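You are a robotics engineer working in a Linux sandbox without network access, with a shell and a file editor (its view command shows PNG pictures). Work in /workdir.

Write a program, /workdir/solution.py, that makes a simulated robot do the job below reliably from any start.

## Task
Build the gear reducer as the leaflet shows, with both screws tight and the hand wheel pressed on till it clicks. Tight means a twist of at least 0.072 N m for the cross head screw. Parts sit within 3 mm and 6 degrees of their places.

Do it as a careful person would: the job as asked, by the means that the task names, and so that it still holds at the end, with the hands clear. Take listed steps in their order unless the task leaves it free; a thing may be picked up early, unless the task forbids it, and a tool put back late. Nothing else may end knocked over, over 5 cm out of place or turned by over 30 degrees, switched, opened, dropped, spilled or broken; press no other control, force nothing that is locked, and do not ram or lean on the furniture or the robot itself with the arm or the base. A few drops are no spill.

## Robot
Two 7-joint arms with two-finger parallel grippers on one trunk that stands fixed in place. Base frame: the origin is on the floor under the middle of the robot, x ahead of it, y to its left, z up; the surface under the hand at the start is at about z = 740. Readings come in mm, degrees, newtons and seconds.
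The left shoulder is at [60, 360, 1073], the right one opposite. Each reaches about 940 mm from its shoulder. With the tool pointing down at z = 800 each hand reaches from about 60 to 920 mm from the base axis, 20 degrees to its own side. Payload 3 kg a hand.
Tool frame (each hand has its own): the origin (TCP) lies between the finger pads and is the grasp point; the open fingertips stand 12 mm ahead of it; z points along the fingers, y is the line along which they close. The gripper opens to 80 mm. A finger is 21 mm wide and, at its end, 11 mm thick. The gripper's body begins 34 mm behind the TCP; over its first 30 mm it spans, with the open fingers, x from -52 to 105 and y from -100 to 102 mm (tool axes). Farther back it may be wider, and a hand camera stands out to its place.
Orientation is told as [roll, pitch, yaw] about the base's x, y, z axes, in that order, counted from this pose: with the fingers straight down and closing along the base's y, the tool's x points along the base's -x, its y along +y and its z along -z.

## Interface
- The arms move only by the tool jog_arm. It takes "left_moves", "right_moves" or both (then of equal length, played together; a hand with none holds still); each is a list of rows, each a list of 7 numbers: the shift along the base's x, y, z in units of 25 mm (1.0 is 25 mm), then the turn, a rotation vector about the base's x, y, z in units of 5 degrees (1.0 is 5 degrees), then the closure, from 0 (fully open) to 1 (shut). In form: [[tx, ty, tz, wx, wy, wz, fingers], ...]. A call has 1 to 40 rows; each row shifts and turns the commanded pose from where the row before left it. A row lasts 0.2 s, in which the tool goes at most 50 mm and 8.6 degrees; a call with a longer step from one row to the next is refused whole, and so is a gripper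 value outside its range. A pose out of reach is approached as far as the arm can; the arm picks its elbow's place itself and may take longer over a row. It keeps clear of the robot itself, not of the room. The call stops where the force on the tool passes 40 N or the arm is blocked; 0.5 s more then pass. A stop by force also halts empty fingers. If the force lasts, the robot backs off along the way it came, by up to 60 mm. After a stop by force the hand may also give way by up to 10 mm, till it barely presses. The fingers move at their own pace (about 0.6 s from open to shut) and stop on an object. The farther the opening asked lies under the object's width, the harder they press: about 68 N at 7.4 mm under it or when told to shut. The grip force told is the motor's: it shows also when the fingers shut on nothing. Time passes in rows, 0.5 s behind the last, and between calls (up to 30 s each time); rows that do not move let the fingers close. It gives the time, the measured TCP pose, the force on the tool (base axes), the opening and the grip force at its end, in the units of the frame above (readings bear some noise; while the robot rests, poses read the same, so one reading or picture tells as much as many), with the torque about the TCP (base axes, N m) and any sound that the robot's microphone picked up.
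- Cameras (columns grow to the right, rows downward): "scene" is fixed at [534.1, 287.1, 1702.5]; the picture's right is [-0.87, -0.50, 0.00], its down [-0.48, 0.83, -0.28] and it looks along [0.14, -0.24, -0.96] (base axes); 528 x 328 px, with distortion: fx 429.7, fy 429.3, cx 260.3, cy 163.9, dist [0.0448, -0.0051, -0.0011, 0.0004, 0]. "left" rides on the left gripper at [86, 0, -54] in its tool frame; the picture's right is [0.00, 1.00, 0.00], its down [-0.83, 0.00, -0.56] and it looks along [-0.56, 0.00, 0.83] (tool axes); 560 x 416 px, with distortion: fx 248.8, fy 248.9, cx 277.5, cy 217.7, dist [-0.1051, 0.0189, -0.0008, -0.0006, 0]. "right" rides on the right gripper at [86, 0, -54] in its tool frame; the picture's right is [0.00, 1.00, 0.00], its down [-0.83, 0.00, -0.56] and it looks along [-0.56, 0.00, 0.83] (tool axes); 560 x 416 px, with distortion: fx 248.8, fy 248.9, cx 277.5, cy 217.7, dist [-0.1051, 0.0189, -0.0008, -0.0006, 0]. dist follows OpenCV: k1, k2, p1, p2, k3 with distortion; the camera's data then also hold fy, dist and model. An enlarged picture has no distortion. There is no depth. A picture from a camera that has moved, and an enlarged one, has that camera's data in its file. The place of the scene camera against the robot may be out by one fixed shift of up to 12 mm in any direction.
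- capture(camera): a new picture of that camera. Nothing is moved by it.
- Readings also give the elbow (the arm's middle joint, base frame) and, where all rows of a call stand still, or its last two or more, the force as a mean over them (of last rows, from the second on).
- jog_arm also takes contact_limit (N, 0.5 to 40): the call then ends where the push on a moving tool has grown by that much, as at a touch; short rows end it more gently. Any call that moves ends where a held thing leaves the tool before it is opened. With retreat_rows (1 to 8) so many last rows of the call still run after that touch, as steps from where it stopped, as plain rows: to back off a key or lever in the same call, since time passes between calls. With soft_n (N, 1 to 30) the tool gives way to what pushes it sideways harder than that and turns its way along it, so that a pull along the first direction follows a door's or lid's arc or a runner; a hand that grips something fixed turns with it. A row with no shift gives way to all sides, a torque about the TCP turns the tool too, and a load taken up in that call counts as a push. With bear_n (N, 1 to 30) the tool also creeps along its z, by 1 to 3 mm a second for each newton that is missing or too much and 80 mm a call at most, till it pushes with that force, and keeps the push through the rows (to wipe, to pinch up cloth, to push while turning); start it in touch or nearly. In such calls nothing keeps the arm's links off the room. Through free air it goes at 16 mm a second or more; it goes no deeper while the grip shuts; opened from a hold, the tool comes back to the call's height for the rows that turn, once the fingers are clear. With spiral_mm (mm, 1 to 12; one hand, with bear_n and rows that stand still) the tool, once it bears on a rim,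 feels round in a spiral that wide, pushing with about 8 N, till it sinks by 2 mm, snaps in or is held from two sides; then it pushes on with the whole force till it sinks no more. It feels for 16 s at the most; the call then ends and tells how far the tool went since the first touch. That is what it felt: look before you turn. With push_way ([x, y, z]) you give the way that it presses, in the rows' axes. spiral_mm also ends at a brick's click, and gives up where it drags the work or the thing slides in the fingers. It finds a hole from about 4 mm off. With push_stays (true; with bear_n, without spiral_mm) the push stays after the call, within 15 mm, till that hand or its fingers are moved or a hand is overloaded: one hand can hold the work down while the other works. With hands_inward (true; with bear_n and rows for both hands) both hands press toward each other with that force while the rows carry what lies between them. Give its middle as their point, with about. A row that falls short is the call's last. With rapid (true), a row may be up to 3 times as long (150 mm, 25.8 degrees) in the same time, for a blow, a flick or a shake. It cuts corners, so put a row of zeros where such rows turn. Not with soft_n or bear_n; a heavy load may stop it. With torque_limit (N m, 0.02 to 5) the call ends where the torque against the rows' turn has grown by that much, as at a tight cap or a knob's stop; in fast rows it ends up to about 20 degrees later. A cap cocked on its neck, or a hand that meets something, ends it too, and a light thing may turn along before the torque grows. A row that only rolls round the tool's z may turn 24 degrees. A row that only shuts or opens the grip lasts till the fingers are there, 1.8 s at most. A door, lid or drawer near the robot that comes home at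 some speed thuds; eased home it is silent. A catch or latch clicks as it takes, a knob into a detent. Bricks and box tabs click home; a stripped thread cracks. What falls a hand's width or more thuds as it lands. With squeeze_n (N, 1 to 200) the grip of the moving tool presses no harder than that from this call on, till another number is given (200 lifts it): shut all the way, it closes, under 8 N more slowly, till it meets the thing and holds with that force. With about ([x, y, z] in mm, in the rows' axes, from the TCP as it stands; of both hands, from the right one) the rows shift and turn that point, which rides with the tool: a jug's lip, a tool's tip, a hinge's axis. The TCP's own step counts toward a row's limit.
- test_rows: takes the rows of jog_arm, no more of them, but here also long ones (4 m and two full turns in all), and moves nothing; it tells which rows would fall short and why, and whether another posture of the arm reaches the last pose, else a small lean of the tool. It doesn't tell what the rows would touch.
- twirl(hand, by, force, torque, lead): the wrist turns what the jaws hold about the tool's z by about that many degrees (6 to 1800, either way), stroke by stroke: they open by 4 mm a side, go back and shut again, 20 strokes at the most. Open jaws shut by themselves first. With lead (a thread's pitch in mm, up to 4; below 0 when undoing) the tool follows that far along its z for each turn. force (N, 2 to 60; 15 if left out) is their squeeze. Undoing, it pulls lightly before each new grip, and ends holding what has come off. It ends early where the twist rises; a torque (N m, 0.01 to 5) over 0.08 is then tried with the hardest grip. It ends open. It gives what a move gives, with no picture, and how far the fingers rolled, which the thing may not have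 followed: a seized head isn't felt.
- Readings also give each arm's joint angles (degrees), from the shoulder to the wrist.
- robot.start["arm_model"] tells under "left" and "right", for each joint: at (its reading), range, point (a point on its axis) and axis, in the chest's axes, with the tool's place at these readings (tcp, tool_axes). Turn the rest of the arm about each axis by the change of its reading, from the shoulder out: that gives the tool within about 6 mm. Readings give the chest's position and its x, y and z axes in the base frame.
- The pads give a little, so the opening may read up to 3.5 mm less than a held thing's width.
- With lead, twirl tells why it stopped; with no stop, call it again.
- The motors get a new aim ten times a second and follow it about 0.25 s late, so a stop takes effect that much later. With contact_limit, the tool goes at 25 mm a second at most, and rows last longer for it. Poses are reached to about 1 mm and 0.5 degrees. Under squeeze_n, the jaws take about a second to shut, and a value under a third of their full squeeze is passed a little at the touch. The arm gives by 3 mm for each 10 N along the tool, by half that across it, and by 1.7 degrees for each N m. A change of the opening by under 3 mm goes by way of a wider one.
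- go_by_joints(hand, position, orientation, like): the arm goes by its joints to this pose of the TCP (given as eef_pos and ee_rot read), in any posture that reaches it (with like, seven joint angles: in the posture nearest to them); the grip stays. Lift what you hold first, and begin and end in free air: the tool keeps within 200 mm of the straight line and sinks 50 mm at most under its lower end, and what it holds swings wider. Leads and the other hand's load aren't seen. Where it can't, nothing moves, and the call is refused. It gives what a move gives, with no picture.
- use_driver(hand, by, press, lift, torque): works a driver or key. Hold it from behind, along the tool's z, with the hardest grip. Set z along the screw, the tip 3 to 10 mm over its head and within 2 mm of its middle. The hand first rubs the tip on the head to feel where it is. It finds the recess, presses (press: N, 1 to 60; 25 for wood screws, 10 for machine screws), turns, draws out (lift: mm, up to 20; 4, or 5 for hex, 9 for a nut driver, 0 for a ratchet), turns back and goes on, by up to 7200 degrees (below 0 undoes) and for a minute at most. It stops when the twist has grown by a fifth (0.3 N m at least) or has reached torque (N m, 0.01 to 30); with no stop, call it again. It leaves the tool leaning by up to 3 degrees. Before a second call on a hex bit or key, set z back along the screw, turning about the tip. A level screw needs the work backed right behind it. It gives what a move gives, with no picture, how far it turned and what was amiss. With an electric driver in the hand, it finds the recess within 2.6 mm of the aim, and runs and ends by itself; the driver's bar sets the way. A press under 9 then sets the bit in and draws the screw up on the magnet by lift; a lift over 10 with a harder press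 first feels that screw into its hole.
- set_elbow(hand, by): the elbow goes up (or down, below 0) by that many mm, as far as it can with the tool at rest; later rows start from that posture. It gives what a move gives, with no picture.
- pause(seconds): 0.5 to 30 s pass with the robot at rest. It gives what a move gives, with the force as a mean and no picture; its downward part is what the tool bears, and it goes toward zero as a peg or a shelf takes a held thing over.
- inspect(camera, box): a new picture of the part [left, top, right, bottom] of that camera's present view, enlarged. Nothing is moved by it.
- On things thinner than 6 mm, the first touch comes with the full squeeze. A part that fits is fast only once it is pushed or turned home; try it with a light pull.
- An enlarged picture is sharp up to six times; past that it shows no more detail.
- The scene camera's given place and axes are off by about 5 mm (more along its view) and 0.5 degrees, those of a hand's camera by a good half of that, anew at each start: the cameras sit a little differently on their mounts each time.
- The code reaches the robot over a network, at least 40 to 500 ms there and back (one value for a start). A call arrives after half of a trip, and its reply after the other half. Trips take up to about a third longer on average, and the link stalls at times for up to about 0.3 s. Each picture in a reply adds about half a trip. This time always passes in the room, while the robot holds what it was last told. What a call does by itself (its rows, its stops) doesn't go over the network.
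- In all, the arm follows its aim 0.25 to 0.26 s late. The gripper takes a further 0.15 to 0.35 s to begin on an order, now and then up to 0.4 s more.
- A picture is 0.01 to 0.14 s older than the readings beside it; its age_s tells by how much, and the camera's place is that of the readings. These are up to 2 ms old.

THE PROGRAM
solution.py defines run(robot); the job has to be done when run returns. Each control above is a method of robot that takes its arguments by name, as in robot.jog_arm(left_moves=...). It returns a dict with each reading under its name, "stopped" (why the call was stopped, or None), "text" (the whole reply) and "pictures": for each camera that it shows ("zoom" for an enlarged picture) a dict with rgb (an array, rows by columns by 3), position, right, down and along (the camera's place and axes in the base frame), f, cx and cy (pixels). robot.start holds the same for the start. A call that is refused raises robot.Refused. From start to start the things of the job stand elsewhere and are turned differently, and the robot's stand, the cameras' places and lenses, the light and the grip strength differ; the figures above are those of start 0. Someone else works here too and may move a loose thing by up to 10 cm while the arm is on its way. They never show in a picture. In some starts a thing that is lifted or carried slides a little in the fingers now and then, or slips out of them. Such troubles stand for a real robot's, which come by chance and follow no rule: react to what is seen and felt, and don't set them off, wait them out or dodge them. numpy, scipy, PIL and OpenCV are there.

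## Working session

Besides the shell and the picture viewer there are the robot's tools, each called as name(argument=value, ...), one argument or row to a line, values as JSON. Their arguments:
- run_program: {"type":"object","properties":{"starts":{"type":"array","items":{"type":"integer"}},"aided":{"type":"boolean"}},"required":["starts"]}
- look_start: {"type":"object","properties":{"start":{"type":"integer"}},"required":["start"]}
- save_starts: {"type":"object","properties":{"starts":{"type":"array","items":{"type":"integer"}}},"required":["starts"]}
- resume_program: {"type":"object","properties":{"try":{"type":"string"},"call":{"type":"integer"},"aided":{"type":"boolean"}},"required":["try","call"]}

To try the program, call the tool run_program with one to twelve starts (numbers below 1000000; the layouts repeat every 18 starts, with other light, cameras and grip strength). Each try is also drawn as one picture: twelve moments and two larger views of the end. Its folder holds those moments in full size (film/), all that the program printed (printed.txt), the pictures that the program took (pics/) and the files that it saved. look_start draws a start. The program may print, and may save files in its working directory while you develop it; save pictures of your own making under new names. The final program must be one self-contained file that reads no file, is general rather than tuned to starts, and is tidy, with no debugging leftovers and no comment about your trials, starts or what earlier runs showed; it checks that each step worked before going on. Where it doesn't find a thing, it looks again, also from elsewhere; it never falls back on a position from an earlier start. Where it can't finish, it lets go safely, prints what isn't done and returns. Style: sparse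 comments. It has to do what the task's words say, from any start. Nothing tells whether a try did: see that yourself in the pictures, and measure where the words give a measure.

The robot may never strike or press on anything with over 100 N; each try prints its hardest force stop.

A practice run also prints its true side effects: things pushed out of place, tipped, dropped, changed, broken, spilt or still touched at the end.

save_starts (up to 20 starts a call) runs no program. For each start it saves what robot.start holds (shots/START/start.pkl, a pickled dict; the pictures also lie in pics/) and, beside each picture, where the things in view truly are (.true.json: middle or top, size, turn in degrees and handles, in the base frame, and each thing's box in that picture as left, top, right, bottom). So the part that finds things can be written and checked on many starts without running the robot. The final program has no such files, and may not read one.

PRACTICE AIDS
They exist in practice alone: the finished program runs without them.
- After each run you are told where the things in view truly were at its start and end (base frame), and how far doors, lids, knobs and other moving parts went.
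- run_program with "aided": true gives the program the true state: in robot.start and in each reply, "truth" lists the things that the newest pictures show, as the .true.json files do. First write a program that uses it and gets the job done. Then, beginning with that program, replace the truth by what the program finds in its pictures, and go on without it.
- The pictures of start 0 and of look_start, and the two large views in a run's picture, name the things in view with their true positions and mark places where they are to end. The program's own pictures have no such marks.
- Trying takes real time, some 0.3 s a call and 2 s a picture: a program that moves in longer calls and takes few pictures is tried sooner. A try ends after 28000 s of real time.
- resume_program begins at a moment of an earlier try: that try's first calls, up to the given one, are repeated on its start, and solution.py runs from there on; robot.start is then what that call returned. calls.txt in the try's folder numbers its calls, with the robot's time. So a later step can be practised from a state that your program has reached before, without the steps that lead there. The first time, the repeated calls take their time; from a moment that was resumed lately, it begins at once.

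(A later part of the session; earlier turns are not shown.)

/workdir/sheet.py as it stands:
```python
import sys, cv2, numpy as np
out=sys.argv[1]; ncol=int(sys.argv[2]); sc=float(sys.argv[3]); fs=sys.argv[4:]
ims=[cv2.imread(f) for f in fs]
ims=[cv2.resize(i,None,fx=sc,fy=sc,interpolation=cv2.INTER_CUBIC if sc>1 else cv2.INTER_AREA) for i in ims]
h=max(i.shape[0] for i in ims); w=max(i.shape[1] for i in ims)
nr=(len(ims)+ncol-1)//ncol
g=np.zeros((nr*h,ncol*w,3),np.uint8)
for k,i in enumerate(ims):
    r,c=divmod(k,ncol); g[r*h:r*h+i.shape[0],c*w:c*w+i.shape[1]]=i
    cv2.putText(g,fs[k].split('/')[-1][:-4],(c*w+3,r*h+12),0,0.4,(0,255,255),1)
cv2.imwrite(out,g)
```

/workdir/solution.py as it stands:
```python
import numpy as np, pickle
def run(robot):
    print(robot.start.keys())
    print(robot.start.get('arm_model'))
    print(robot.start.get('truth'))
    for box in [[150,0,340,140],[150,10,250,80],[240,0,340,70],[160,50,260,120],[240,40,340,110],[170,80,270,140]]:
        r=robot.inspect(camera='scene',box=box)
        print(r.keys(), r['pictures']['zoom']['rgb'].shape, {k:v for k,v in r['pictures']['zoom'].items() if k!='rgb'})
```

View /workdir/pics/s.png

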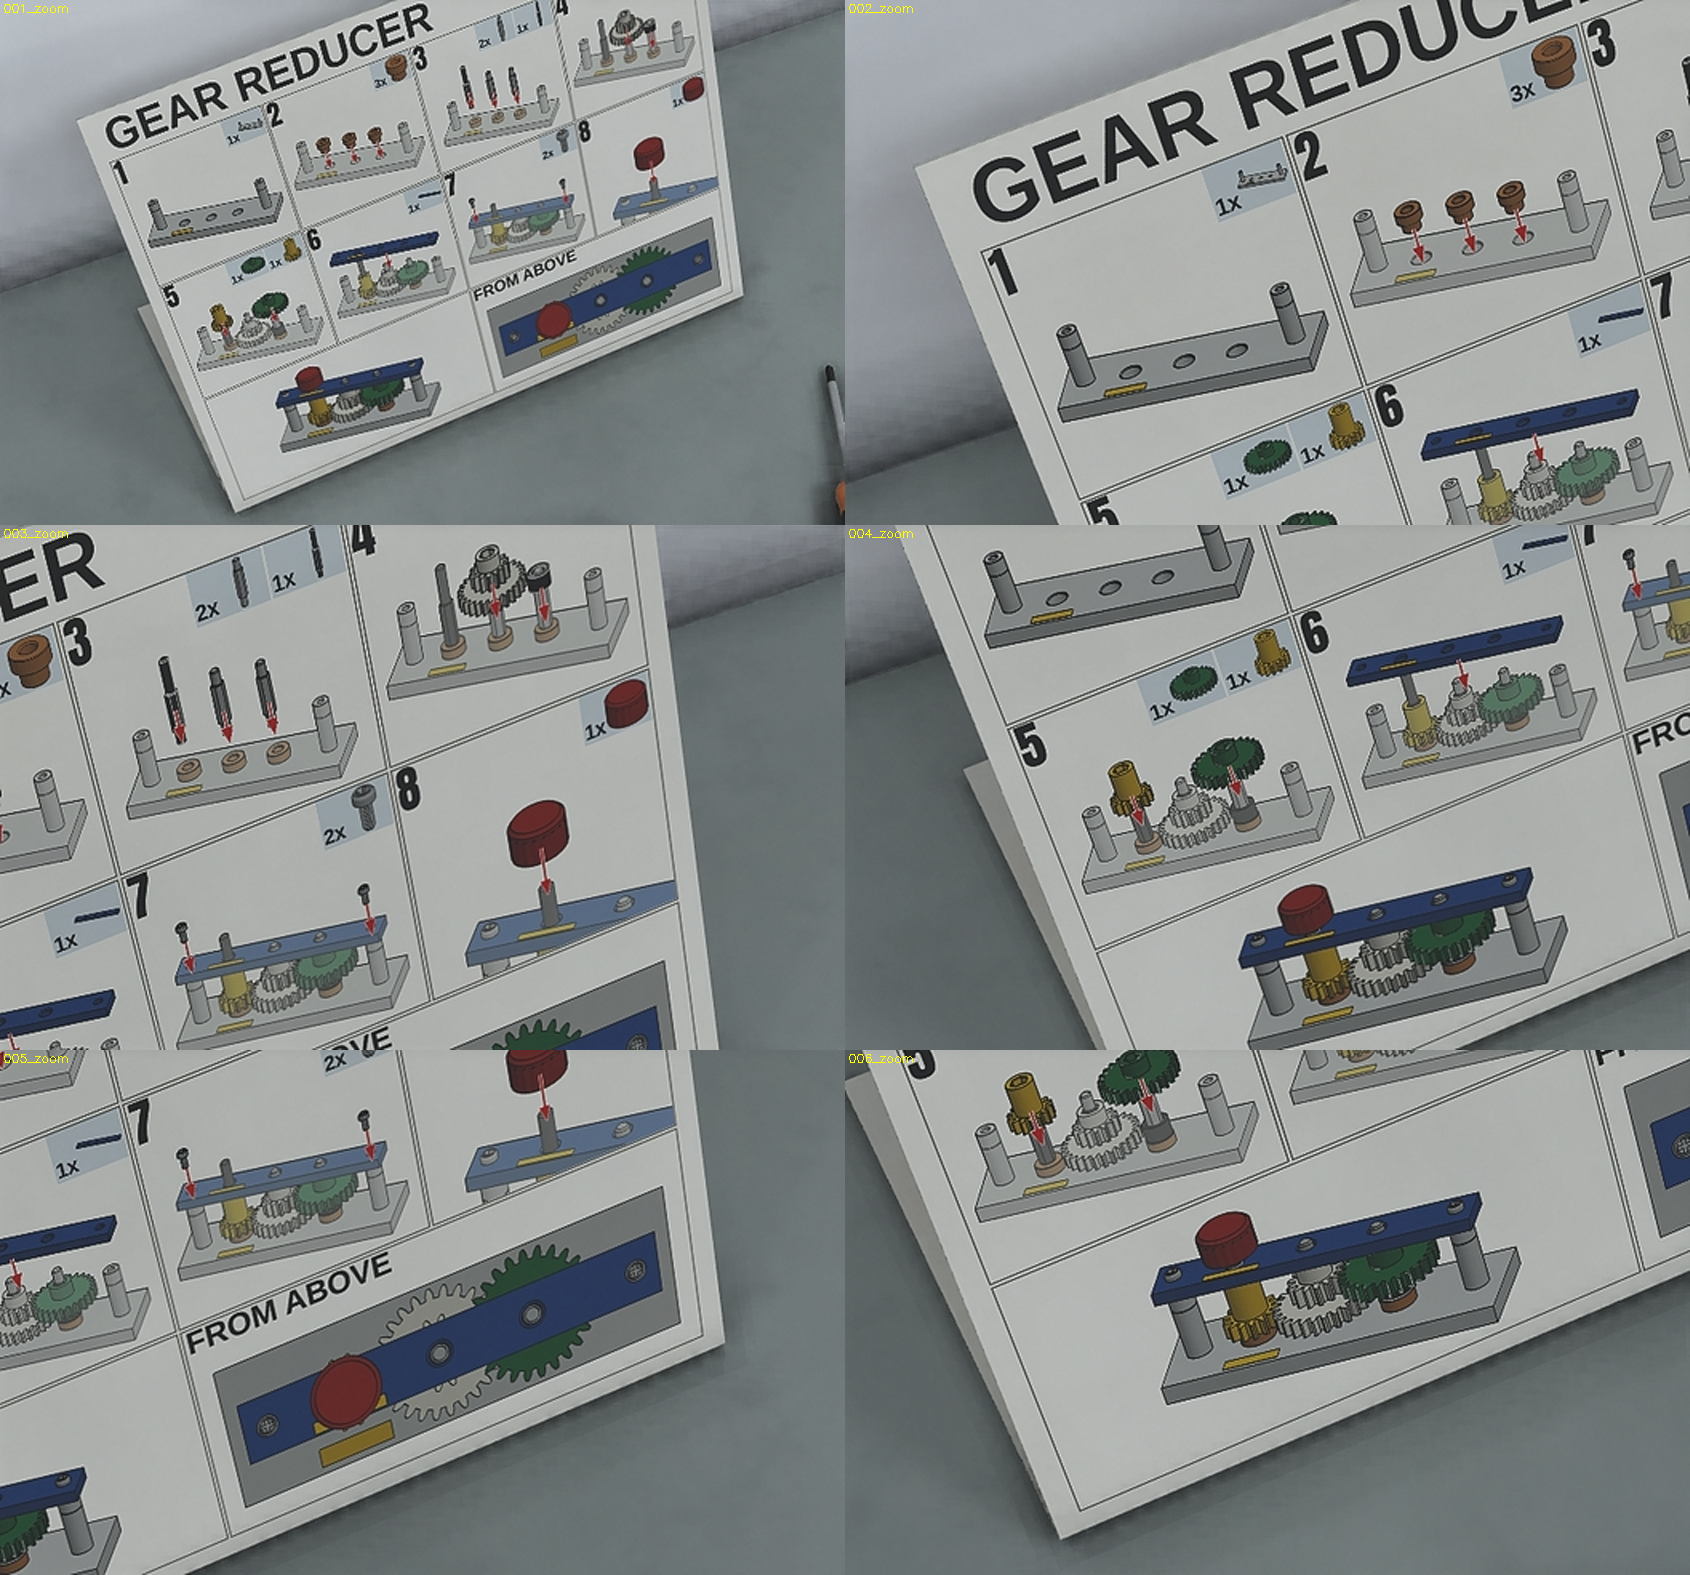

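```bash
cd /workdir; cat > lib0.py <<'E'
import numpy as np, pickle, cv2, time
from scipy.spatial.transform import Rotation as Rot
DOWN=np.diag([-1.,1.,-1.])
def rz(a): return Rot.from_euler('z',a,degrees=True).as_matrix()
def rpy(r,p,y): return Rot.from_euler('xyz',[r,p,y],degrees=True).as_matrix()@DOWN
class Bot:
    def __init__(s,robot):
        s.r=robot; s.st=dict(robot.start); s.grip={h:(0. if s.st[h+'_opening']>78 else 1.) for h in('left','right')}
        s.truth={}
    def upd(s,r):
        s.st.update(r); return r
    def p(s,h): return np.array(s.st[h+'_eef_pos'],float)
    def R(s,h): return rpy(*s.st[h+'_ee_rot'])
    def jog(s,h,rows,**k):
        return s.upd(s.r.jog_arm(**{h+'_moves':[[float(v) for v in r] for r in rows]},**k))
    def move(s,h,p=None,R=None,grip=None,step=30,astep=7,hold=0,**k):
        p0,R0=s.p(h),s.R(h)
        p=p0 if p is None else np.array(p,float); R=R0 if R is None else R
        if grip is not None: s.grip[h]=grip
        w=Rot.from_matrix(R@R0.T).as_rotvec(degrees=True); d=p-p0
        n=int(max(1,np.ceil(np.linalg.norm(d)/step),np.ceil(np.linalg.norm(w)/astep)))
        rows=[[*(d/n/25),*(w/n/5),s.grip[h]]]*n+[[0]*6+[s.grip[h]]]*hold
        while rows:
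            r=s.jog(h,rows[:40],**k); rows=rows[40:]
            if r['stopped']: print('STOP',r['stopped']); break
        return r
    def zoomat(s,h,P,size):
        R=s.R(h); c=s.p(h)+R@[86,0,-54]
        q=np.array(P,float)-c
        x,y,z=q@(R@[0,1,0]),q@(R@[-.827,0,-.562]),q@(R@[-.562,0,.827])
        u,v=277.5+248.8*x/z,217.7+248.8*y/z; w=248.8*size/z/2
        return s.r.inspect(camera=h,box=[int(u-w*1.346),int(v-w),int(u+w*1.346),int(v+w)])
    def aim(s,h,P,dist,R):
        return s.move(h,np.array(P,float)-R@(np.array([86,0,-54])+dist*np.array([-.562,0,.827])),R)
E
cat lib0.py - > solution.py <<'E'
def run(robot):
    b=Bot(robot)
    T=robot.start['truth']
    def g(n,i=0): return np.array([t for t in T if t['name']==n][i]['centre'])
    r=b.move('left',b.p('left')+[20,0,0]); print(r['text']); print(r.keys(), r['pictures'].keys())
    for h,items in (('left',[('flanged bush',35),('pinion gear',55),('double gear',70),('input shaft',100),('short shaft',80)]),('right',[('gear spacer',35),('hand wheel',45),('output gear',70),('bearing bridge',150),('reducer base',160)])):
        for n,sz in items:
            P=g(n)
            b.move(h,b.p(h)*[1,1,0]+[0,0,950],rpy(0,0,0))
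            b.aim(h,P,260,rpy(0,0,0))
            b.aim(h,P,200,rpy(0,0,0))
            r=b.zoomat(h,P,sz); print(n,b.p(h),r['text'][-300:])
        b.move(h,b.p(h)*[1,1,0]+[0,0,1000],rpy(0,0,0))
        b.move(h,robot.start[h+'_eef_pos'])
E
```

```text
(no output)
```

run_program(
  starts=[1],
  aided=true,
)

```text
start 1: the program ran to its end; ended at 70 s after 45 calls; force stops 0; side effects: none; picture: runs/003_start1/film.png
truly, at the start (base frame, mm): reducer base middle [708.0, 22.0, 769.0], turned -78.0 degrees; flanged bush middle [724.0, 213.0, 748.0], turned -91.0 degrees; input shaft middle [830.0, 387.0, 783.0], turned -68.0 degrees; flanged bush middle [743.0, 161.0, 748.0], turned -81.0 degrees; short shaft middle [846.0, 347.0, 774.0], turned -68.0 degrees; flanged bush middle [713.0, 277.0, 748.0], turned -104.0 degrees; short shaft middle [863.0, 307.0, 774.0], turned -68.0 degrees; pinion gear middle [574.0, 84.0, 757.0], turned -119.0 degrees; double gear middle [671.0, 350.0, 757.0], turned -95.0 degrees; gear spacer middle [578.0, -92.0, 747.0], turned -67.0 degrees; output gear middle [646.0, -205.0, 751.0], turned -117.0 degrees; bearing bridge middle [862.0, 38.0, 758.0], turned -103.0 degrees; hand wheel middle [622.0, -45.0, 749.0], turned -75.0 degrees
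truly, at the end (base frame, mm): reducer base middle [708.0, 22.0, 769.0], turned -78.0 degrees; flanged bush middle [724.0, 213.0, 748.0], turned -91.0 degrees; input shaft middle [830.0, 387.0, 783.0], turned -68.0 degrees; flanged bush middle [743.0, 161.0, 748.0], turned -81.0 degrees; short shaft middle [846.0, 347.0, 774.0], turned -68.0 degrees; flanged bush middle [713.0, 277.0, 748.0], turned -104.0 degrees; short shaft middle [863.0, 307.0, 774.0], turned -68.0 degrees; pinion gear middle [574.0, 84.0, 757.0], turned -119.0 degrees; double gear middle [671.0, 350.0, 757.0], turned -95.0 degrees; gear spacer middle [578.0, -92.0, 747.0], turned -67.0 degrees; output gear middle [646.0, -205.0, 751.0], turned -117.0 degrees; bearing bridge middle [862.0, 38.0, 758.0], turned -103.0 degrees; cross head screw middle [879.0, 268.0, 757.0], turned -68.0 degrees; cross head screw middle [895.0, 228.0, 757.0], turned -68.0 degrees; hand wheel middle [622.0, -45.0, 749.0], turned -75.0 degrees; bridge rest middle [862.0, 38.0, 747.0], turned -103.0 degrees
time: 1.0
left_eef_pos: [501.4, 307.5, 1027.2]
left_ee_rot: [-0.1, 0.1, -0.1]
left_force: [-0.4, 0.0, 0.3]
left_torque: [0.02, -0.04, 0.0]
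left_opening: 79.9
left_grasp_force: 0.1
left_joint angles: [2.9, -14.5, 3.8, 141.6, 1.2, 52.9, 5.9]
left_elbow: [59.5, 354.4, 1400.6]
right_eef_pos: [479.4, -76.9, 1009.4]
right_ee_rot: [0.0, 0.0, 0.0]
right_force: [0.3, 0.6, 0.0]
right_torque: [-0.01, -0.01, 0.04]
right_opening: 80.1
right_grasp_force: 0.1
right_joint angles: [23.0, -3.0, 11.0, 131.6, 0.7, 51.3, 33.5]
right_elbow: [112.8, -319.3, 1391.9]
left joints allow a turn about the tool's z of: [220.0, -120.0]
chest position: [0.2, 0.2, 1073.8]
chest axes: [[1.0, 0.0, 0.0001], [0.0, 1.0, 0.0], [-0.0001, 0.0, 1.0]]
dict_keys(['stopped', 'text', 'time', 'left_eef_pos', 'left_ee_rot', 'left_force', 'left_torque', 'left_opening', 'left_grasp_force', 'left_joint angles', 'left_elbow', 'right_eef_pos', 'right_ee_rot', 'right_force', 'right_torque', 'right_opening', 'right_grasp_force', 'right_joint angles', 'right_elbow', "left joints allow a turn about the tool's z of", 'chest position', 'chest axes', 'truth', 'pictures']) dict_keys([])
flanged bush [698.1 212.5 860.9] 9.47 times; it has an f, cx and cy of its own
pinion gear [545.   79.4 875.4] 6.14 times; it has an f, cx and cy of its own
double gear [643.4 348.3 867.7] 4.70 times; it has an f, cx and cy of its own
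input shaft [801.8 385.7 893.3] 3.25 times; it has an f, cx and cy of its own
short shaft [818.7 346.8 886.7] 4.13 times; it has an f, cx and cy of its own
gear spacer [551.  -93.8 857.4] 9.38 times; it has an f, cx and cy of its own
hand wheel [596.  -43.9 858.6] 7.34 times; it has an f, cx and cy of its own
output gear [ 620.1 -206.1  861. ] 4.65 times; it has an f, cx and cy of its own
bearing bridge [776.5   5.3 921.2] 2.94 times; it has an f, cx and cy of its own
reducer base [759.5   9.7 946.4] 1.93 times; it has an f, cx and cy of its own
```

```bash
cd /workdir; cut -c1-260 runs/003_start1/calls.txt | tail -22; ls runs/003_start1/pics | head -40; python3 sheet.py pics/s.png 3 1 runs/003_start1/pics/*zoom*.png
```

```text
24 39.3 s jog_arm
25 41.0 s jog_arm
26 42.7 s jog_arm
27 43.1 s inspect
28 45.2 s jog_arm
29 46.9 s jog_arm
30 48.2 s jog_arm
31 48.7 s inspect
32 50.9 s jog_arm
33 53.2 s jog_arm
34 54.8 s jog_arm
35 55.3 s inspect
36 57.3 s jog_arm
37 60.5 s jog_arm
38 61.8 s jog_arm
39 62.3 s inspect
40 64.1 s jog_arm
41 65.4 s jog_arm
42 66.6 s jog_arm
43 67.3 s inspect
44 69.0 s jog_arm
45 70.2 s jog_arm
000_left.json
000_left.png
000_right.json
000_right.png
000_scene.json
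000_scene.png
006_zoom.json
006_zoom.png
011_zoom.json
011_zoom.png
016_zoom.json
016_zoom.png
021_zoom.json
021_zoom.png
026_zoom.json
026_zoom.png
033_zoom.json
033_zoom.png
038_zoom.json
038_zoom.png
043_zoom.json
043_zoom.png
048_zoom.json
048_zoom.png
053_zoom.json
053_zoom.png
```

View /workdir/pics/s.png

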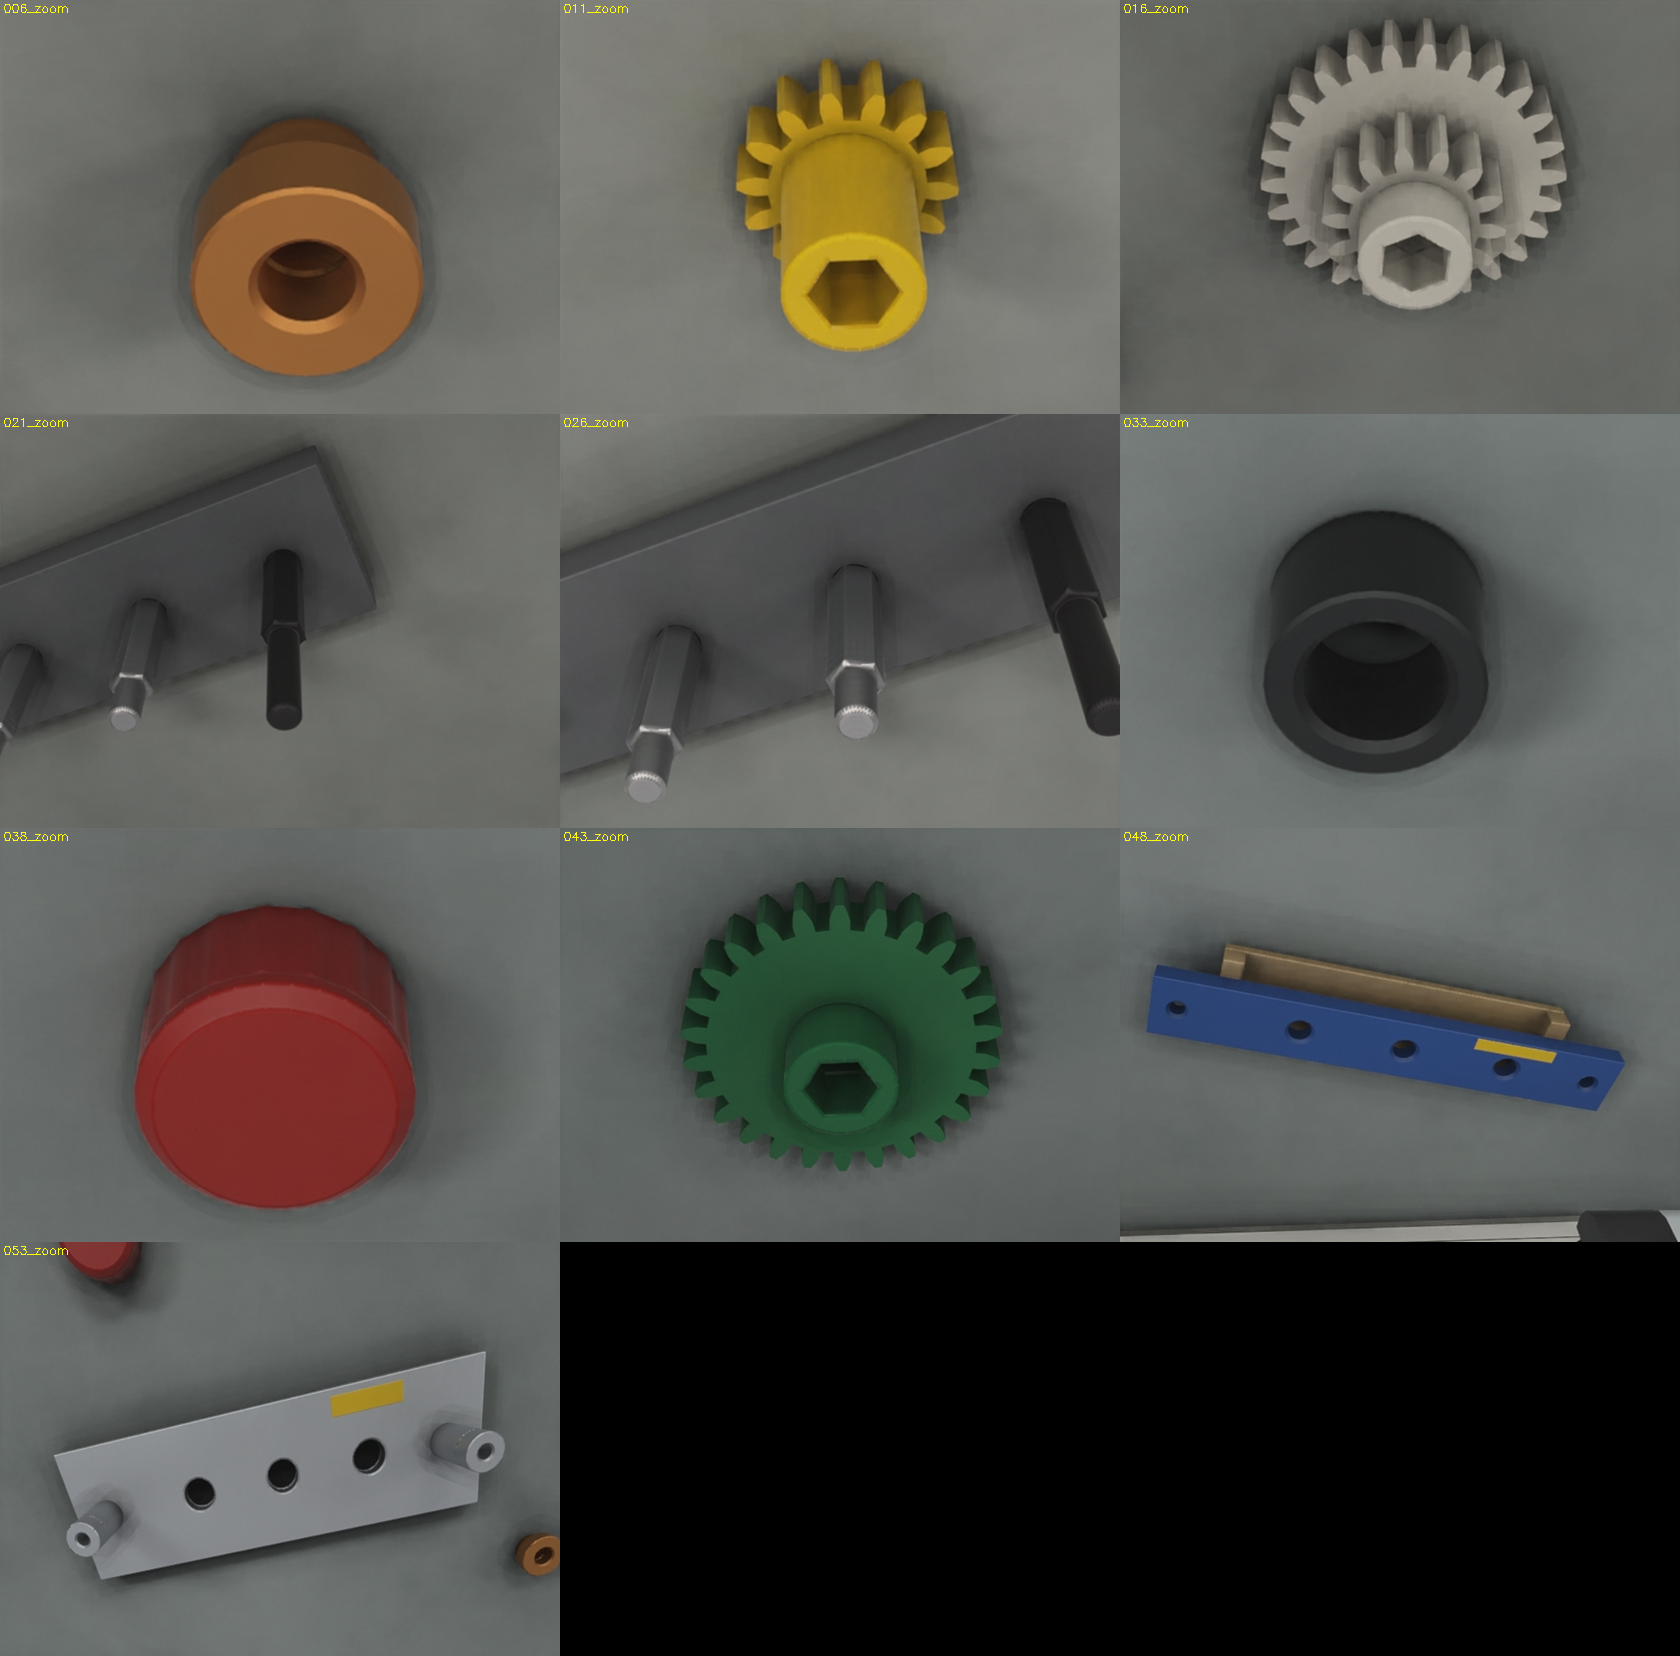

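```bash
cd /workdir; cat >> lib0.py <<'E'
    def snap(s,h,P,size,tag):
        r=s.zoomat(h,P,size) if P is not None else s.r.capture(camera=h)
        pic=list(r['pictures'].values())[0]
        LOG.append(dict(tag=tag,h=h,pic=pic,p=s.p(h),R=s.R(h),open=s.st[h+'_opening'],truth=r.get('truth'),q=s.st[h+'_joint angles']))
        return r
LOG=[]
def dump(): pickle.dump(LOG,open('log.pkl','wb'))
E
cat lib0.py - > solution.py <<'E'
def run(robot):
    np.set_printoptions(precision=2,suppress=True)
    b=Bot(robot)
    T=robot.start['truth']
    def g(n,i=0): return np.array([t for t in T if t['name']==n][i]['centre'])
    h='left'
    def show(tag): print(tag,b.st['time'],b.p(h),b.st[h+'_ee_rot'],b.st[h+'_force'],b.st[h+'_torque'])
    show('start')
    for i in range(3):
        b.jog(h,[[0]*7]); show('zero')
    for i in range(2):
        b.upd(robot.pause(seconds=1)); show('pause')
    for i in range(3):
        b.jog(h,[[1,0,-1,0,0,0,0]]*2); show('+50,0,-50')
        b.upd(robot.pause(seconds=1)); show('pause')
    for i in range(6):
        b.jog(h,[[0.02,0,0,0,0,0,0]]); show('+.5x')
    for i in range(6):
        b.jog(h,[[-0.02,0,0,0,0,0,0]]); show('-.5x')
    for i in range(4):
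        b.jog(h,[[0,0.01,0,0,0,0.1,0]]); show('+.25y, .5yaw')
    P=g('reducer base')*[1,1,0]+[0,0,755]
    for yaw,pit,d in [(0,0,230),(-40,0,230),(-80,0,230),(-40,-20,230),(30,0,230),(0,-25,260),(0,10,300),(-130,0,250),(-170,0,250)]:
        r=b.aim(h,P,d,rpy(0,pit,yaw)); 
        b.upd(robot.pause(seconds=0.5)); show('view')
        r=b.snap(h,P,165,'base'); print(r['pictures']['zoom']['position'], b.p(h)+b.R(h)@[86,0,-54],r['pictures']['zoom']['along'],b.R(h)@[-.562,0,.827])
    b.aim(h,P,260,rpy(0,0,-80))
    b.aim(h,P,260,rpy(0,0,0))
    b.snap(h,None,0,'fingers')
    for gr in (0.5,0.8,1):
        b.move(h,grip=gr,hold=5); print(b.st[h+'_opening'])
        b.snap(h,b.p(h),70,'fingers')
    b.move(h,grip=0,hold=3)
    dump()
E
```

```text
(no output)
```

run_program(
  starts=[1],
  aided=true,
)

```text
start 1: the program crashed; ended at 92 s after 59 calls; force stops 0; side effects: none; picture: runs/004_start1/film.png
truly, at the start (base frame, mm): reducer base middle [708.0, 22.0, 769.0], turned -78.0 degrees; flanged bush middle [724.0, 213.0, 748.0], turned -91.0 degrees; input shaft middle [830.0, 387.0, 783.0], turned -68.0 degrees; flanged bush middle [743.0, 161.0, 748.0], turned -81.0 degrees; short shaft middle [846.0, 347.0, 774.0], turned -68.0 degrees; flanged bush middle [713.0, 277.0, 748.0], turned -104.0 degrees; short shaft middle [863.0, 307.0, 774.0], turned -68.0 degrees; pinion gear middle [574.0, 84.0, 757.0], turned -119.0 degrees; double gear middle [671.0, 350.0, 757.0], turned -95.0 degrees; gear spacer middle [578.0, -92.0, 747.0], turned -67.0 degrees; output gear middle [646.0, -205.0, 751.0], turned -117.0 degrees; bearing bridge middle [862.0, 38.0, 758.0], turned -103.0 degrees; hand wheel middle [622.0, -45.0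, 749.0], turned -75.0 degrees
truly, at the end (base frame, mm): reducer base middle [708.0, 22.0, 769.0], turned -78.0 degrees; flanged bush middle [724.0, 213.0, 748.0], turned -91.0 degrees; input shaft middle [830.0, 387.0, 783.0], turned -68.0 degrees; flanged bush middle [743.0, 161.0, 748.0], turned -81.0 degrees; short shaft middle [846.0, 347.0, 774.0], turned -68.0 degrees; flanged bush middle [713.0, 277.0, 748.0], turned -104.0 degrees; short shaft middle [863.0, 307.0, 774.0], turned -68.0 degrees; pinion gear middle [574.0, 84.0, 757.0], turned -119.0 degrees; double gear middle [671.0, 350.0, 757.0], turned -95.0 degrees; gear spacer middle [578.0, -92.0, 747.0], turned -67.0 degrees; output gear middle [646.0, -205.0, 751.0], turned -117.0 degrees; bearing bridge middle [862.0, 38.0, 758.0], turned -103.0 degrees; cross head screw middle [879.0, 268.0, 757.0], turned -68.0 degrees; cross head screw middle [895.0, 228.0, 757.0], turned -68.0 degrees; hand wheel middle [622.0, -45.0, 749.0], turned -75.0 degrees; bridge rest middle [862.0, 38.0, 747.0], turned -103.0 degrees
-1.0, -0.3] [-0.01, 0.0, 0.0]
view 43.9 [661.1  52.  889.6] [-0.2, 0.2, 0.2] [-0.6, -0.4, 0.6] [0.0, -0.01, -0.02]
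[576.1  51.3 942.6] [575.29  51.89 943.9 ] [ 0.56 -0.   -0.83] [ 0.56 -0.   -0.83]
view 48.3 [677.1  49.  890.9] [0.2, -0.1, -40.3] [0.5, 0.9, -0.2] [0.06, 0.0, -0.01]
[610.1 104.8 944.8] [611.32 104.54 944.75] [ 0.43 -0.36 -0.83] [ 0.43 -0.36 -0.83]
view 52.8 [699.3  63.2 890.7] [-0.1, -0.1, -79.5] [-0.2, -0.2, -0.6] [-0.01, 0.0, -0.03]
[685.8 148.8 946.2] [683.7  147.87 944.55] [ 0.1  -0.56 -0.83] [ 0.1  -0.55 -0.83]
view 57.5 [641.3  79.  870.1] [0.3, -19.8, -40.2] [0.4, -0.2, 0.1] [0.01, -0.02, 0.0]
[566.6 141.9 892.6] [565.34 142.82 891.78] [ 0.62 -0.52 -0.59] [ 0.62 -0.52 -0.59]
view 62.2 [657.5  31.8 880.7] [-3.2, -7.9, 1.7] [-0.1, -0.9, 0.1] [-0.03, 0.01, -0.01]
[565.6  32.4 923.6] [564.86  32.07 922.28] [ 0.67 -0.03 -0.74] [ 0.67 -0.03 -0.74]
view 66.0 [628.1  26.7 878.2] [-1.9, -15.4, 0.8] [0.9, 0.1, -0.2] [0.04, 0.01, 0.02]
[531.4  27.  908.2] [530.84  27.13 907.39] [ 0.76 -0.02 -0.65] [ 0.76 -0.02 -0.65]
view 69.6 [632.5  25.9 890.5] [-1.3, -11.8, 0.8] [0.7, -0.6, 0.6] [0.0, -0.03, -0.01]
[537.5  25.8 926.4] [537.27  25.8  925.76] [ 0.72 -0.01 -0.69] [ 0.72 -0.01 -0.69]
view 76.6 [741.7  65.5 907.8] [0.0, 0.2, -130.0] [1.0, -0.5, 0.2] [0.04, -0.01, 0.03]
[797.4 131.4 963.1] [796.86 131.24 962.1 ] [-0.36 -0.43 -0.83] [-0.36 -0.43 -0.83]
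view 81.1 [762.6  31.2 906.9] [-0.5, -0.1, -169.8] [0.2, 0.7, -0.5] [0.01, 0.03, 0.02]
[848.5  47.9 961.8] [847.42  45.98 960.75] [-0.56 -0.09 -0.83] [-0.56 -0.09 -0.83]
40.2
Traceback (most recent call last):
  File "solution.py", line 73, in run
    b.snap(h,b.p(h),70,'fingers')
    ~~~~~~^^^^^^^^^^^^^^^^^^^^^^^
  File "solution.py", line 36, in snap
    r=s.zoomat(h,P,size) if P is not None else s.r.capture(camera=h)
      ~~~~~~~~^^^^^^^^^^
  File "solution.py", line 32, in zoomat
    return s.r.inspect(camera=h,box=[int(u-w*1.346),int(v-w),int(u+w*1.346),int(v+w)])
           ~~~~~~~~~~~^^^^^^^^^^^^^^^^^^^^^^^^^^^^^^^^^^^^^^^^^^^^^^^^^^^^^^^^^^^^^^^^
Refused: 420 is not a number from 0 to 416
```

```bash
cd /workdir; R=$(ls -d runs/* | tail -1); ls $R; cat $R/printed.txt;  python3 sheet.py pics/s.png 4 0.75 $(ls $R/pics/*.png | tail -n +4)
```

```text
calls.txt
film
film.png
pics
printed.txt
solution.py
start 0.0 [ 482.   306.8 1025.6] [-0.1, 0.0, -0.1] [-0.4, -0.3, 0.4] [-0.03, 0.0, 0.0]
zero 1.0 [ 482.   306.8 1025.6] [-0.1, 0.0, -0.1] [0.1, 0.2, 0.9] [0.02, -0.04, 0.0]
zero 2.2 [ 482.   306.8 1025.6] [-0.1, 0.0, -0.1] [0.0, 0.3, -0.5] [-0.02, 0.0, -0.01]
zero 3.4 [ 482.   306.8 1025.6] [-0.1, 0.0, -0.1] [0.1, -0.3, -0.1] [0.02, -0.02, 0.01]
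pause 5.3 [ 482.   306.8 1025.6] [-0.1, 0.0, -0.1] [-0.4, -0.2, -0.1] [0.02, -0.03, 0.01]
pause 7.3 [ 482.   306.8 1025.6] [-0.1, 0.0, -0.1] [-0.2, -0.9, -0.4] [0.0, -0.02, -0.05]
+50,0,-50 8.9 [531.3 304.7 977.1] [0.0, 0.1, 0.0] [-0.3, 1.0, 1.2] [0.02, -0.02, 0.02]
pause 11.0 [531.3 304.6 977. ] [0.1, 0.0, -0.1] [0.3, -0.4, -0.5] [-0.03, 0.04, 0.01]
+50,0,-50 12.4 [582.5 306.2 928.4] [0.1, 0.1, -0.1] [0.6, -0.9, 0.9] [0.03, 0.02, 0.01]
pause 14.5 [578.9 305.9 927.4] [0.1, 0.0, -0.1] [-0.5, 0.7, 0.2] [-0.02, -0.02, -0.01]
+50,0,-50 15.9 [631.1 307.  877.4] [0.0, 0.2, -0.1] [-0.2, 0.4, 1.1] [-0.01, 0.0, -0.04]
pause 17.8 [631.  306.8 877.2] [0.1, -0.1, -0.1] [0.1, 0.5, 1.4] [0.01, -0.04, 0.0]
+.5x 19.1 [632.1 307.1 877.2] [0.1, -0.1, -0.1] [0.4, -0.2, 0.7] [0.04, -0.03, 0.01]
+.5x 20.3 [632.  306.4 876. ] [0.1, -0.1, -0.1] [0.0, -1.6, -0.2] [0.02, 0.0, -0.01]
+.5x 21.5 [633.9 307.1 875.8] [0.1, -0.1, -0.1] [-0.2, -0.2, -0.1] [0.01, -0.01, 0.03]
+.5x 22.6 [633.9 307.  875.8] [0.1, -0.1, -0.1] [0.0, 0.3, -0.1] [0.0, -0.02, 0.02]
+.5x 23.9 [635.1 307.3 876.3] [0.1, -0.1, -0.1] [0.1, -0.1, 0.8] [0.0, 0.01, -0.01]
+.5x 25.1 [635.1 307.3 876.3] [0.1, -0.1, -0.1] [-0.2, 0.5, -0.1] [0.05, 0.04, 0.02]
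-.5x 26.3 [635.1 307.3 876.3] [0.1, -0.1, -0.1] [0.6, -1.4, 0.2] [0.01, -0.02, 0.01]
-.5x 27.5 [633.1 307.3 876.3] [0.1, -0.1, -0.1] [0.0, -0.8, 0.1] [0.0, -0.03, -0.01]
-.5x 28.8 [633.6 307.1 876.2] [0.1, -0.1, -0.1] [0.1, 0.4, 0.5] [0.01, -0.01, 0.02]
-.5x 30.1 [632.9 307.4 876.3] [0.1, -0.1, -0.1] [0.1, 0.1, 0.2] [0.0, 0.03, 0.02]
-.5x 31.4 [632.9 307.2 876.1] [0.1, -0.1, -0.1] [0.4, -0.4, -0.2] [-0.01, 0.0, 0.0]
-.5x 32.5 [632.2 307.7 876.4] [0.1, -0.1, -0.1] [-0.4, 0.4, -0.4] [0.0, 0.04, 0.01]
+.25y, .5yaw 33.8 [632.2 307.7 876.3] [0.0, 0.0, 0.5] [-0.3, 0.2, -0.9] [-0.06, -0.01, 0.01]
+.25y, .5yaw 35.0 [632.2 307.7 876.4] [0.0, 0.0, 1.0] [0.0, -0.2, 0.4] [-0.03, 0.01, 0.0]
+.25y, .5yaw 36.2 [632.2 307.7 876.4] [0.0, 0.0, 1.5] [0.0, 0.0, -1.2] [-0.01, 0.04, 0.01]
+.25y, .5yaw 37.4 [632.2 307.7 876.4] [0.0, -0.1, 2.1] [-0.8, -1.0, -0.3] [-0.01, 0.0, 0.0]
view 43.9 [661.1  52.  889.6] [-0.2, 0.2, 0.2] [-0.6, -0.4, 0.6] [0.0, -0.01, -0.02]
[576.1  51.3 942.6] [575.29  51.89 943.9 ] [ 0.56 -0.   -0.83] [ 0.56 -0.   -0.83]
view 48.3 [677.1  49.  890.9] [0.2, -0.1, -40.3] [0.5, 0.9, -0.2] [0.06, 0.0, -0.01]
[610.1 104.8 944.8] [611.32 104.54 944.75] [ 0.43 -0.36 -0.83] [ 0.43 -0.36 -0.83]
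view 52.8 [699.3  63.2 890.7] [-0.1, -0.1, -79.5] [-0.2, -0.2, -0.6] [-0.01, 0.0, -0.03]
[685.8 148.8 946.2] [683.7  147.87 944.55] [ 0.1  -0.56 -0.83] [ 0.1  -0.55 -0.83]
view 57.5 [641.3  79.  870.1] [0.3, -19.8, -40.2] [0.4, -0.2, 0.1] [0.01, -0.02, 0.0]
[566.6 141.9 892.6] [565.34 142.82 891.78] [ 0.62 -0.52 -0.59] [ 0.62 -0.52 -0.59]
view 62.2 [657.5  31.8 880.7] [-3.2, -7.9, 1.7] [-0.1, -0.9, 0.1] [-0.03, 0.01, -0.01]
[565.6  32.4 923.6] [564.86  32.07 922.28] [ 0.67 -0.03 -0.74] [ 0.67 -0.03 -0.74]
view 66.0 [628.1  26.7 878.2] [-1.9, -15.4, 0.8] [0.9, 0.1, -0.2] [0.04, 0.01, 0.02]
[531.4  27.  908.2] [530.84  27.13 907.39] [ 0.76 -0.02 -0.65] [ 0.76 -0.02 -0.65]
view 69.6 [632.5  25.9 890.5] [-1.3, -11.8, 0.8] [0.7, -0.6, 0.6] [0.0, -0.03, -0.01]
[537.5  25.8 926.4] [537.27  25.8  925.76] [ 0.72 -0.01 -0.69] [ 0.72 -0.01 -0.69]
view 76.6 [741.7  65.5 907.8] [0.0, 0.2, -130.0] [1.0, -0.5, 0.2] [0.04, -0.01, 0.03]
[797.4 131.4 963.1] [796.86 131.24 962.1 ] [-0.36 -0.43 -0.83] [-0.36 -0.43 -0.83]
view 81.1 [762.6  31.2 906.9] [-0.5, -0.1, -169.8] [0.2, 0.7, -0.5] [0.01, 0.03, 0.02]
[848.5  47.9 961.8] [847.42  45.98 960.75] [-0.56 -0.09 -0.83] [-0.56 -0.09 -0.83]
40.2
Traceback (most recent call last):
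  File "solution.py", line 73, in run
    b.snap(h,b.p(h),70,'fingers')
    ~~~~~~^^^^^^^^^^^^^^^^^^^^^^^
  File "solution.py", line 36, in snap
    r=s.zoomat(h,P,size) if P is not None else s.r.capture(camera=h)
      ~~~~~~~~^^^^^^^^^^
  File "solution.py", line 32, in zoomat
    return s.r.inspect(camera=h,box=[int(u-w*1.346),int(v-w),int(u+w*1.346),int(v+w)])
           ~~~~~~~~~~~^^^^^^^^^^^^^^^^^^^^^^^^^^^^^^^^^^^^^^^^^^^^^^^^^^^^^^^^^^^^^^^^
Refused: 420 is not a number from 0 to 416
```

View /workdir/pics/s.png

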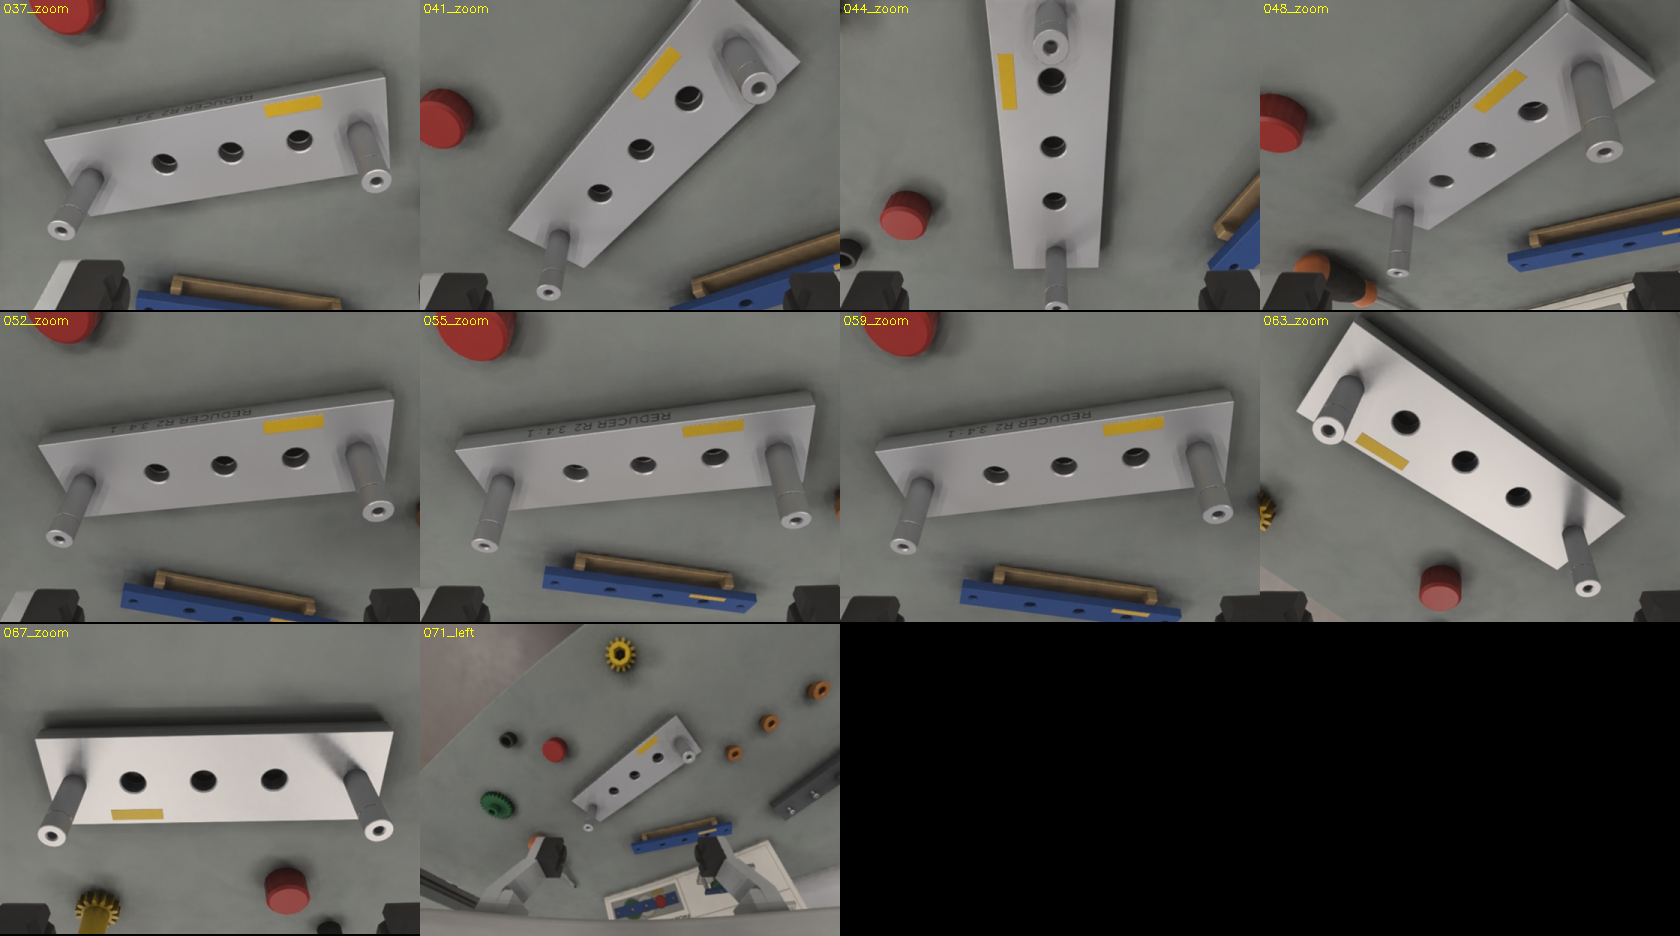

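```bash
cd /workdir; python3 - <<'E'
s=open('lib0.py').read()
s=s.replace("box=[int(u-w*1.346),int(v-w),int(u+w*1.346),int(v+w)])","box=[max(0,int(u-w*1.346)),max(0,int(v-w)),min(560,int(u+w*1.346)),min(416,int(v+w))])")
s=s.replace("        s.truth={}\n","        s.cp={h:s.p(h) for h in s.grip}; s.cR={h:s.R(h) for h in s.grip}\n")
s=s.replace("""        return s.upd(s.r.jog_arm(""","""        for r in rows:
            s.cp[h]=s.cp[h]+25*np.array(r[:3]); s.cR[h]=Rot.from_rotvec(5*np.array(r[3:6],float),degrees=True).as_matrix()@s.cR[h]
        return s.upd(s.r.jog_arm(""")
s=s.replace("        p0,R0=s.p(h),s.R(h)\n","        p0,R0=s.cp[h],s.cR[h]\n")
s=s.replace("print('STOP',r['stopped']); break","print('STOP',r['stopped']); s.cp[h]=s.p(h); s.cR[h]=s.R(h); break")
s=s.replace("p=s.p(h),R=s.R(h),open","p=s.p(h),R=s.R(h),cp=s.cp[h],cR=s.cR[h],open")
open('lib0.py','w').write(s)
E
cat lib0.py - > solution.py <<'E'
def run(robot):
    np.set_printoptions(precision=2,suppress=True)
    b=Bot(robot)
    T=robot.start['truth']
    def g(n,i=0): return np.array([t for t in T if t['name']==n][i]['centre'])
    h='left'
    def show(tag): print(tag,b.st['time'],b.p(h),b.p(h)-b.cp[h],b.st[h+'_ee_rot'],Rot.from_matrix(b.R(h)@b.cR[h].T).as_rotvec(degrees=True))
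    b.move('right',[450,-450,1000])
    P=g('reducer base')*[1,1,0]+[0,0,755]
    for yaw,pit,d in [(0,0,230),(-40,0,230),(-80,0,230),(-40,-20,230),(10,0,230),(0,-25,260),(0,-45,230),(-130,0,250),(-170,0,250),(-80,10,250),(0,0,230)]:
        r=b.aim(h,P,d,rpy(0,pit,yaw)); 
        b.upd(robot.pause(seconds=0.5)); show('view')
        r=b.snap(h,P,165,'base')
    for d in [(0,0,0),(.5,0,0),(.5,0,0),(.5,0,0),(-.5,0,0),(-.5,0,0),(0,.3,0),(0,.3,0),(0,-.3,0),(0,0,-20),(0,0,-20),(0,0,40)]:
        b.move(h,b.cp[h]+d); show('small'); b.snap(h,P,165,'base')
    b.snap(h,None,0,'fingers')
    for gr in (0.5,0.8,1):
        b.move(h,grip=gr,hold=5); print(b.st[h+'_opening'])
        b.snap(h,b.p(h),60,'fingers')
    b.move(h,grip=0,hold=3)
    dump()
E
```

```text
(no output)
```

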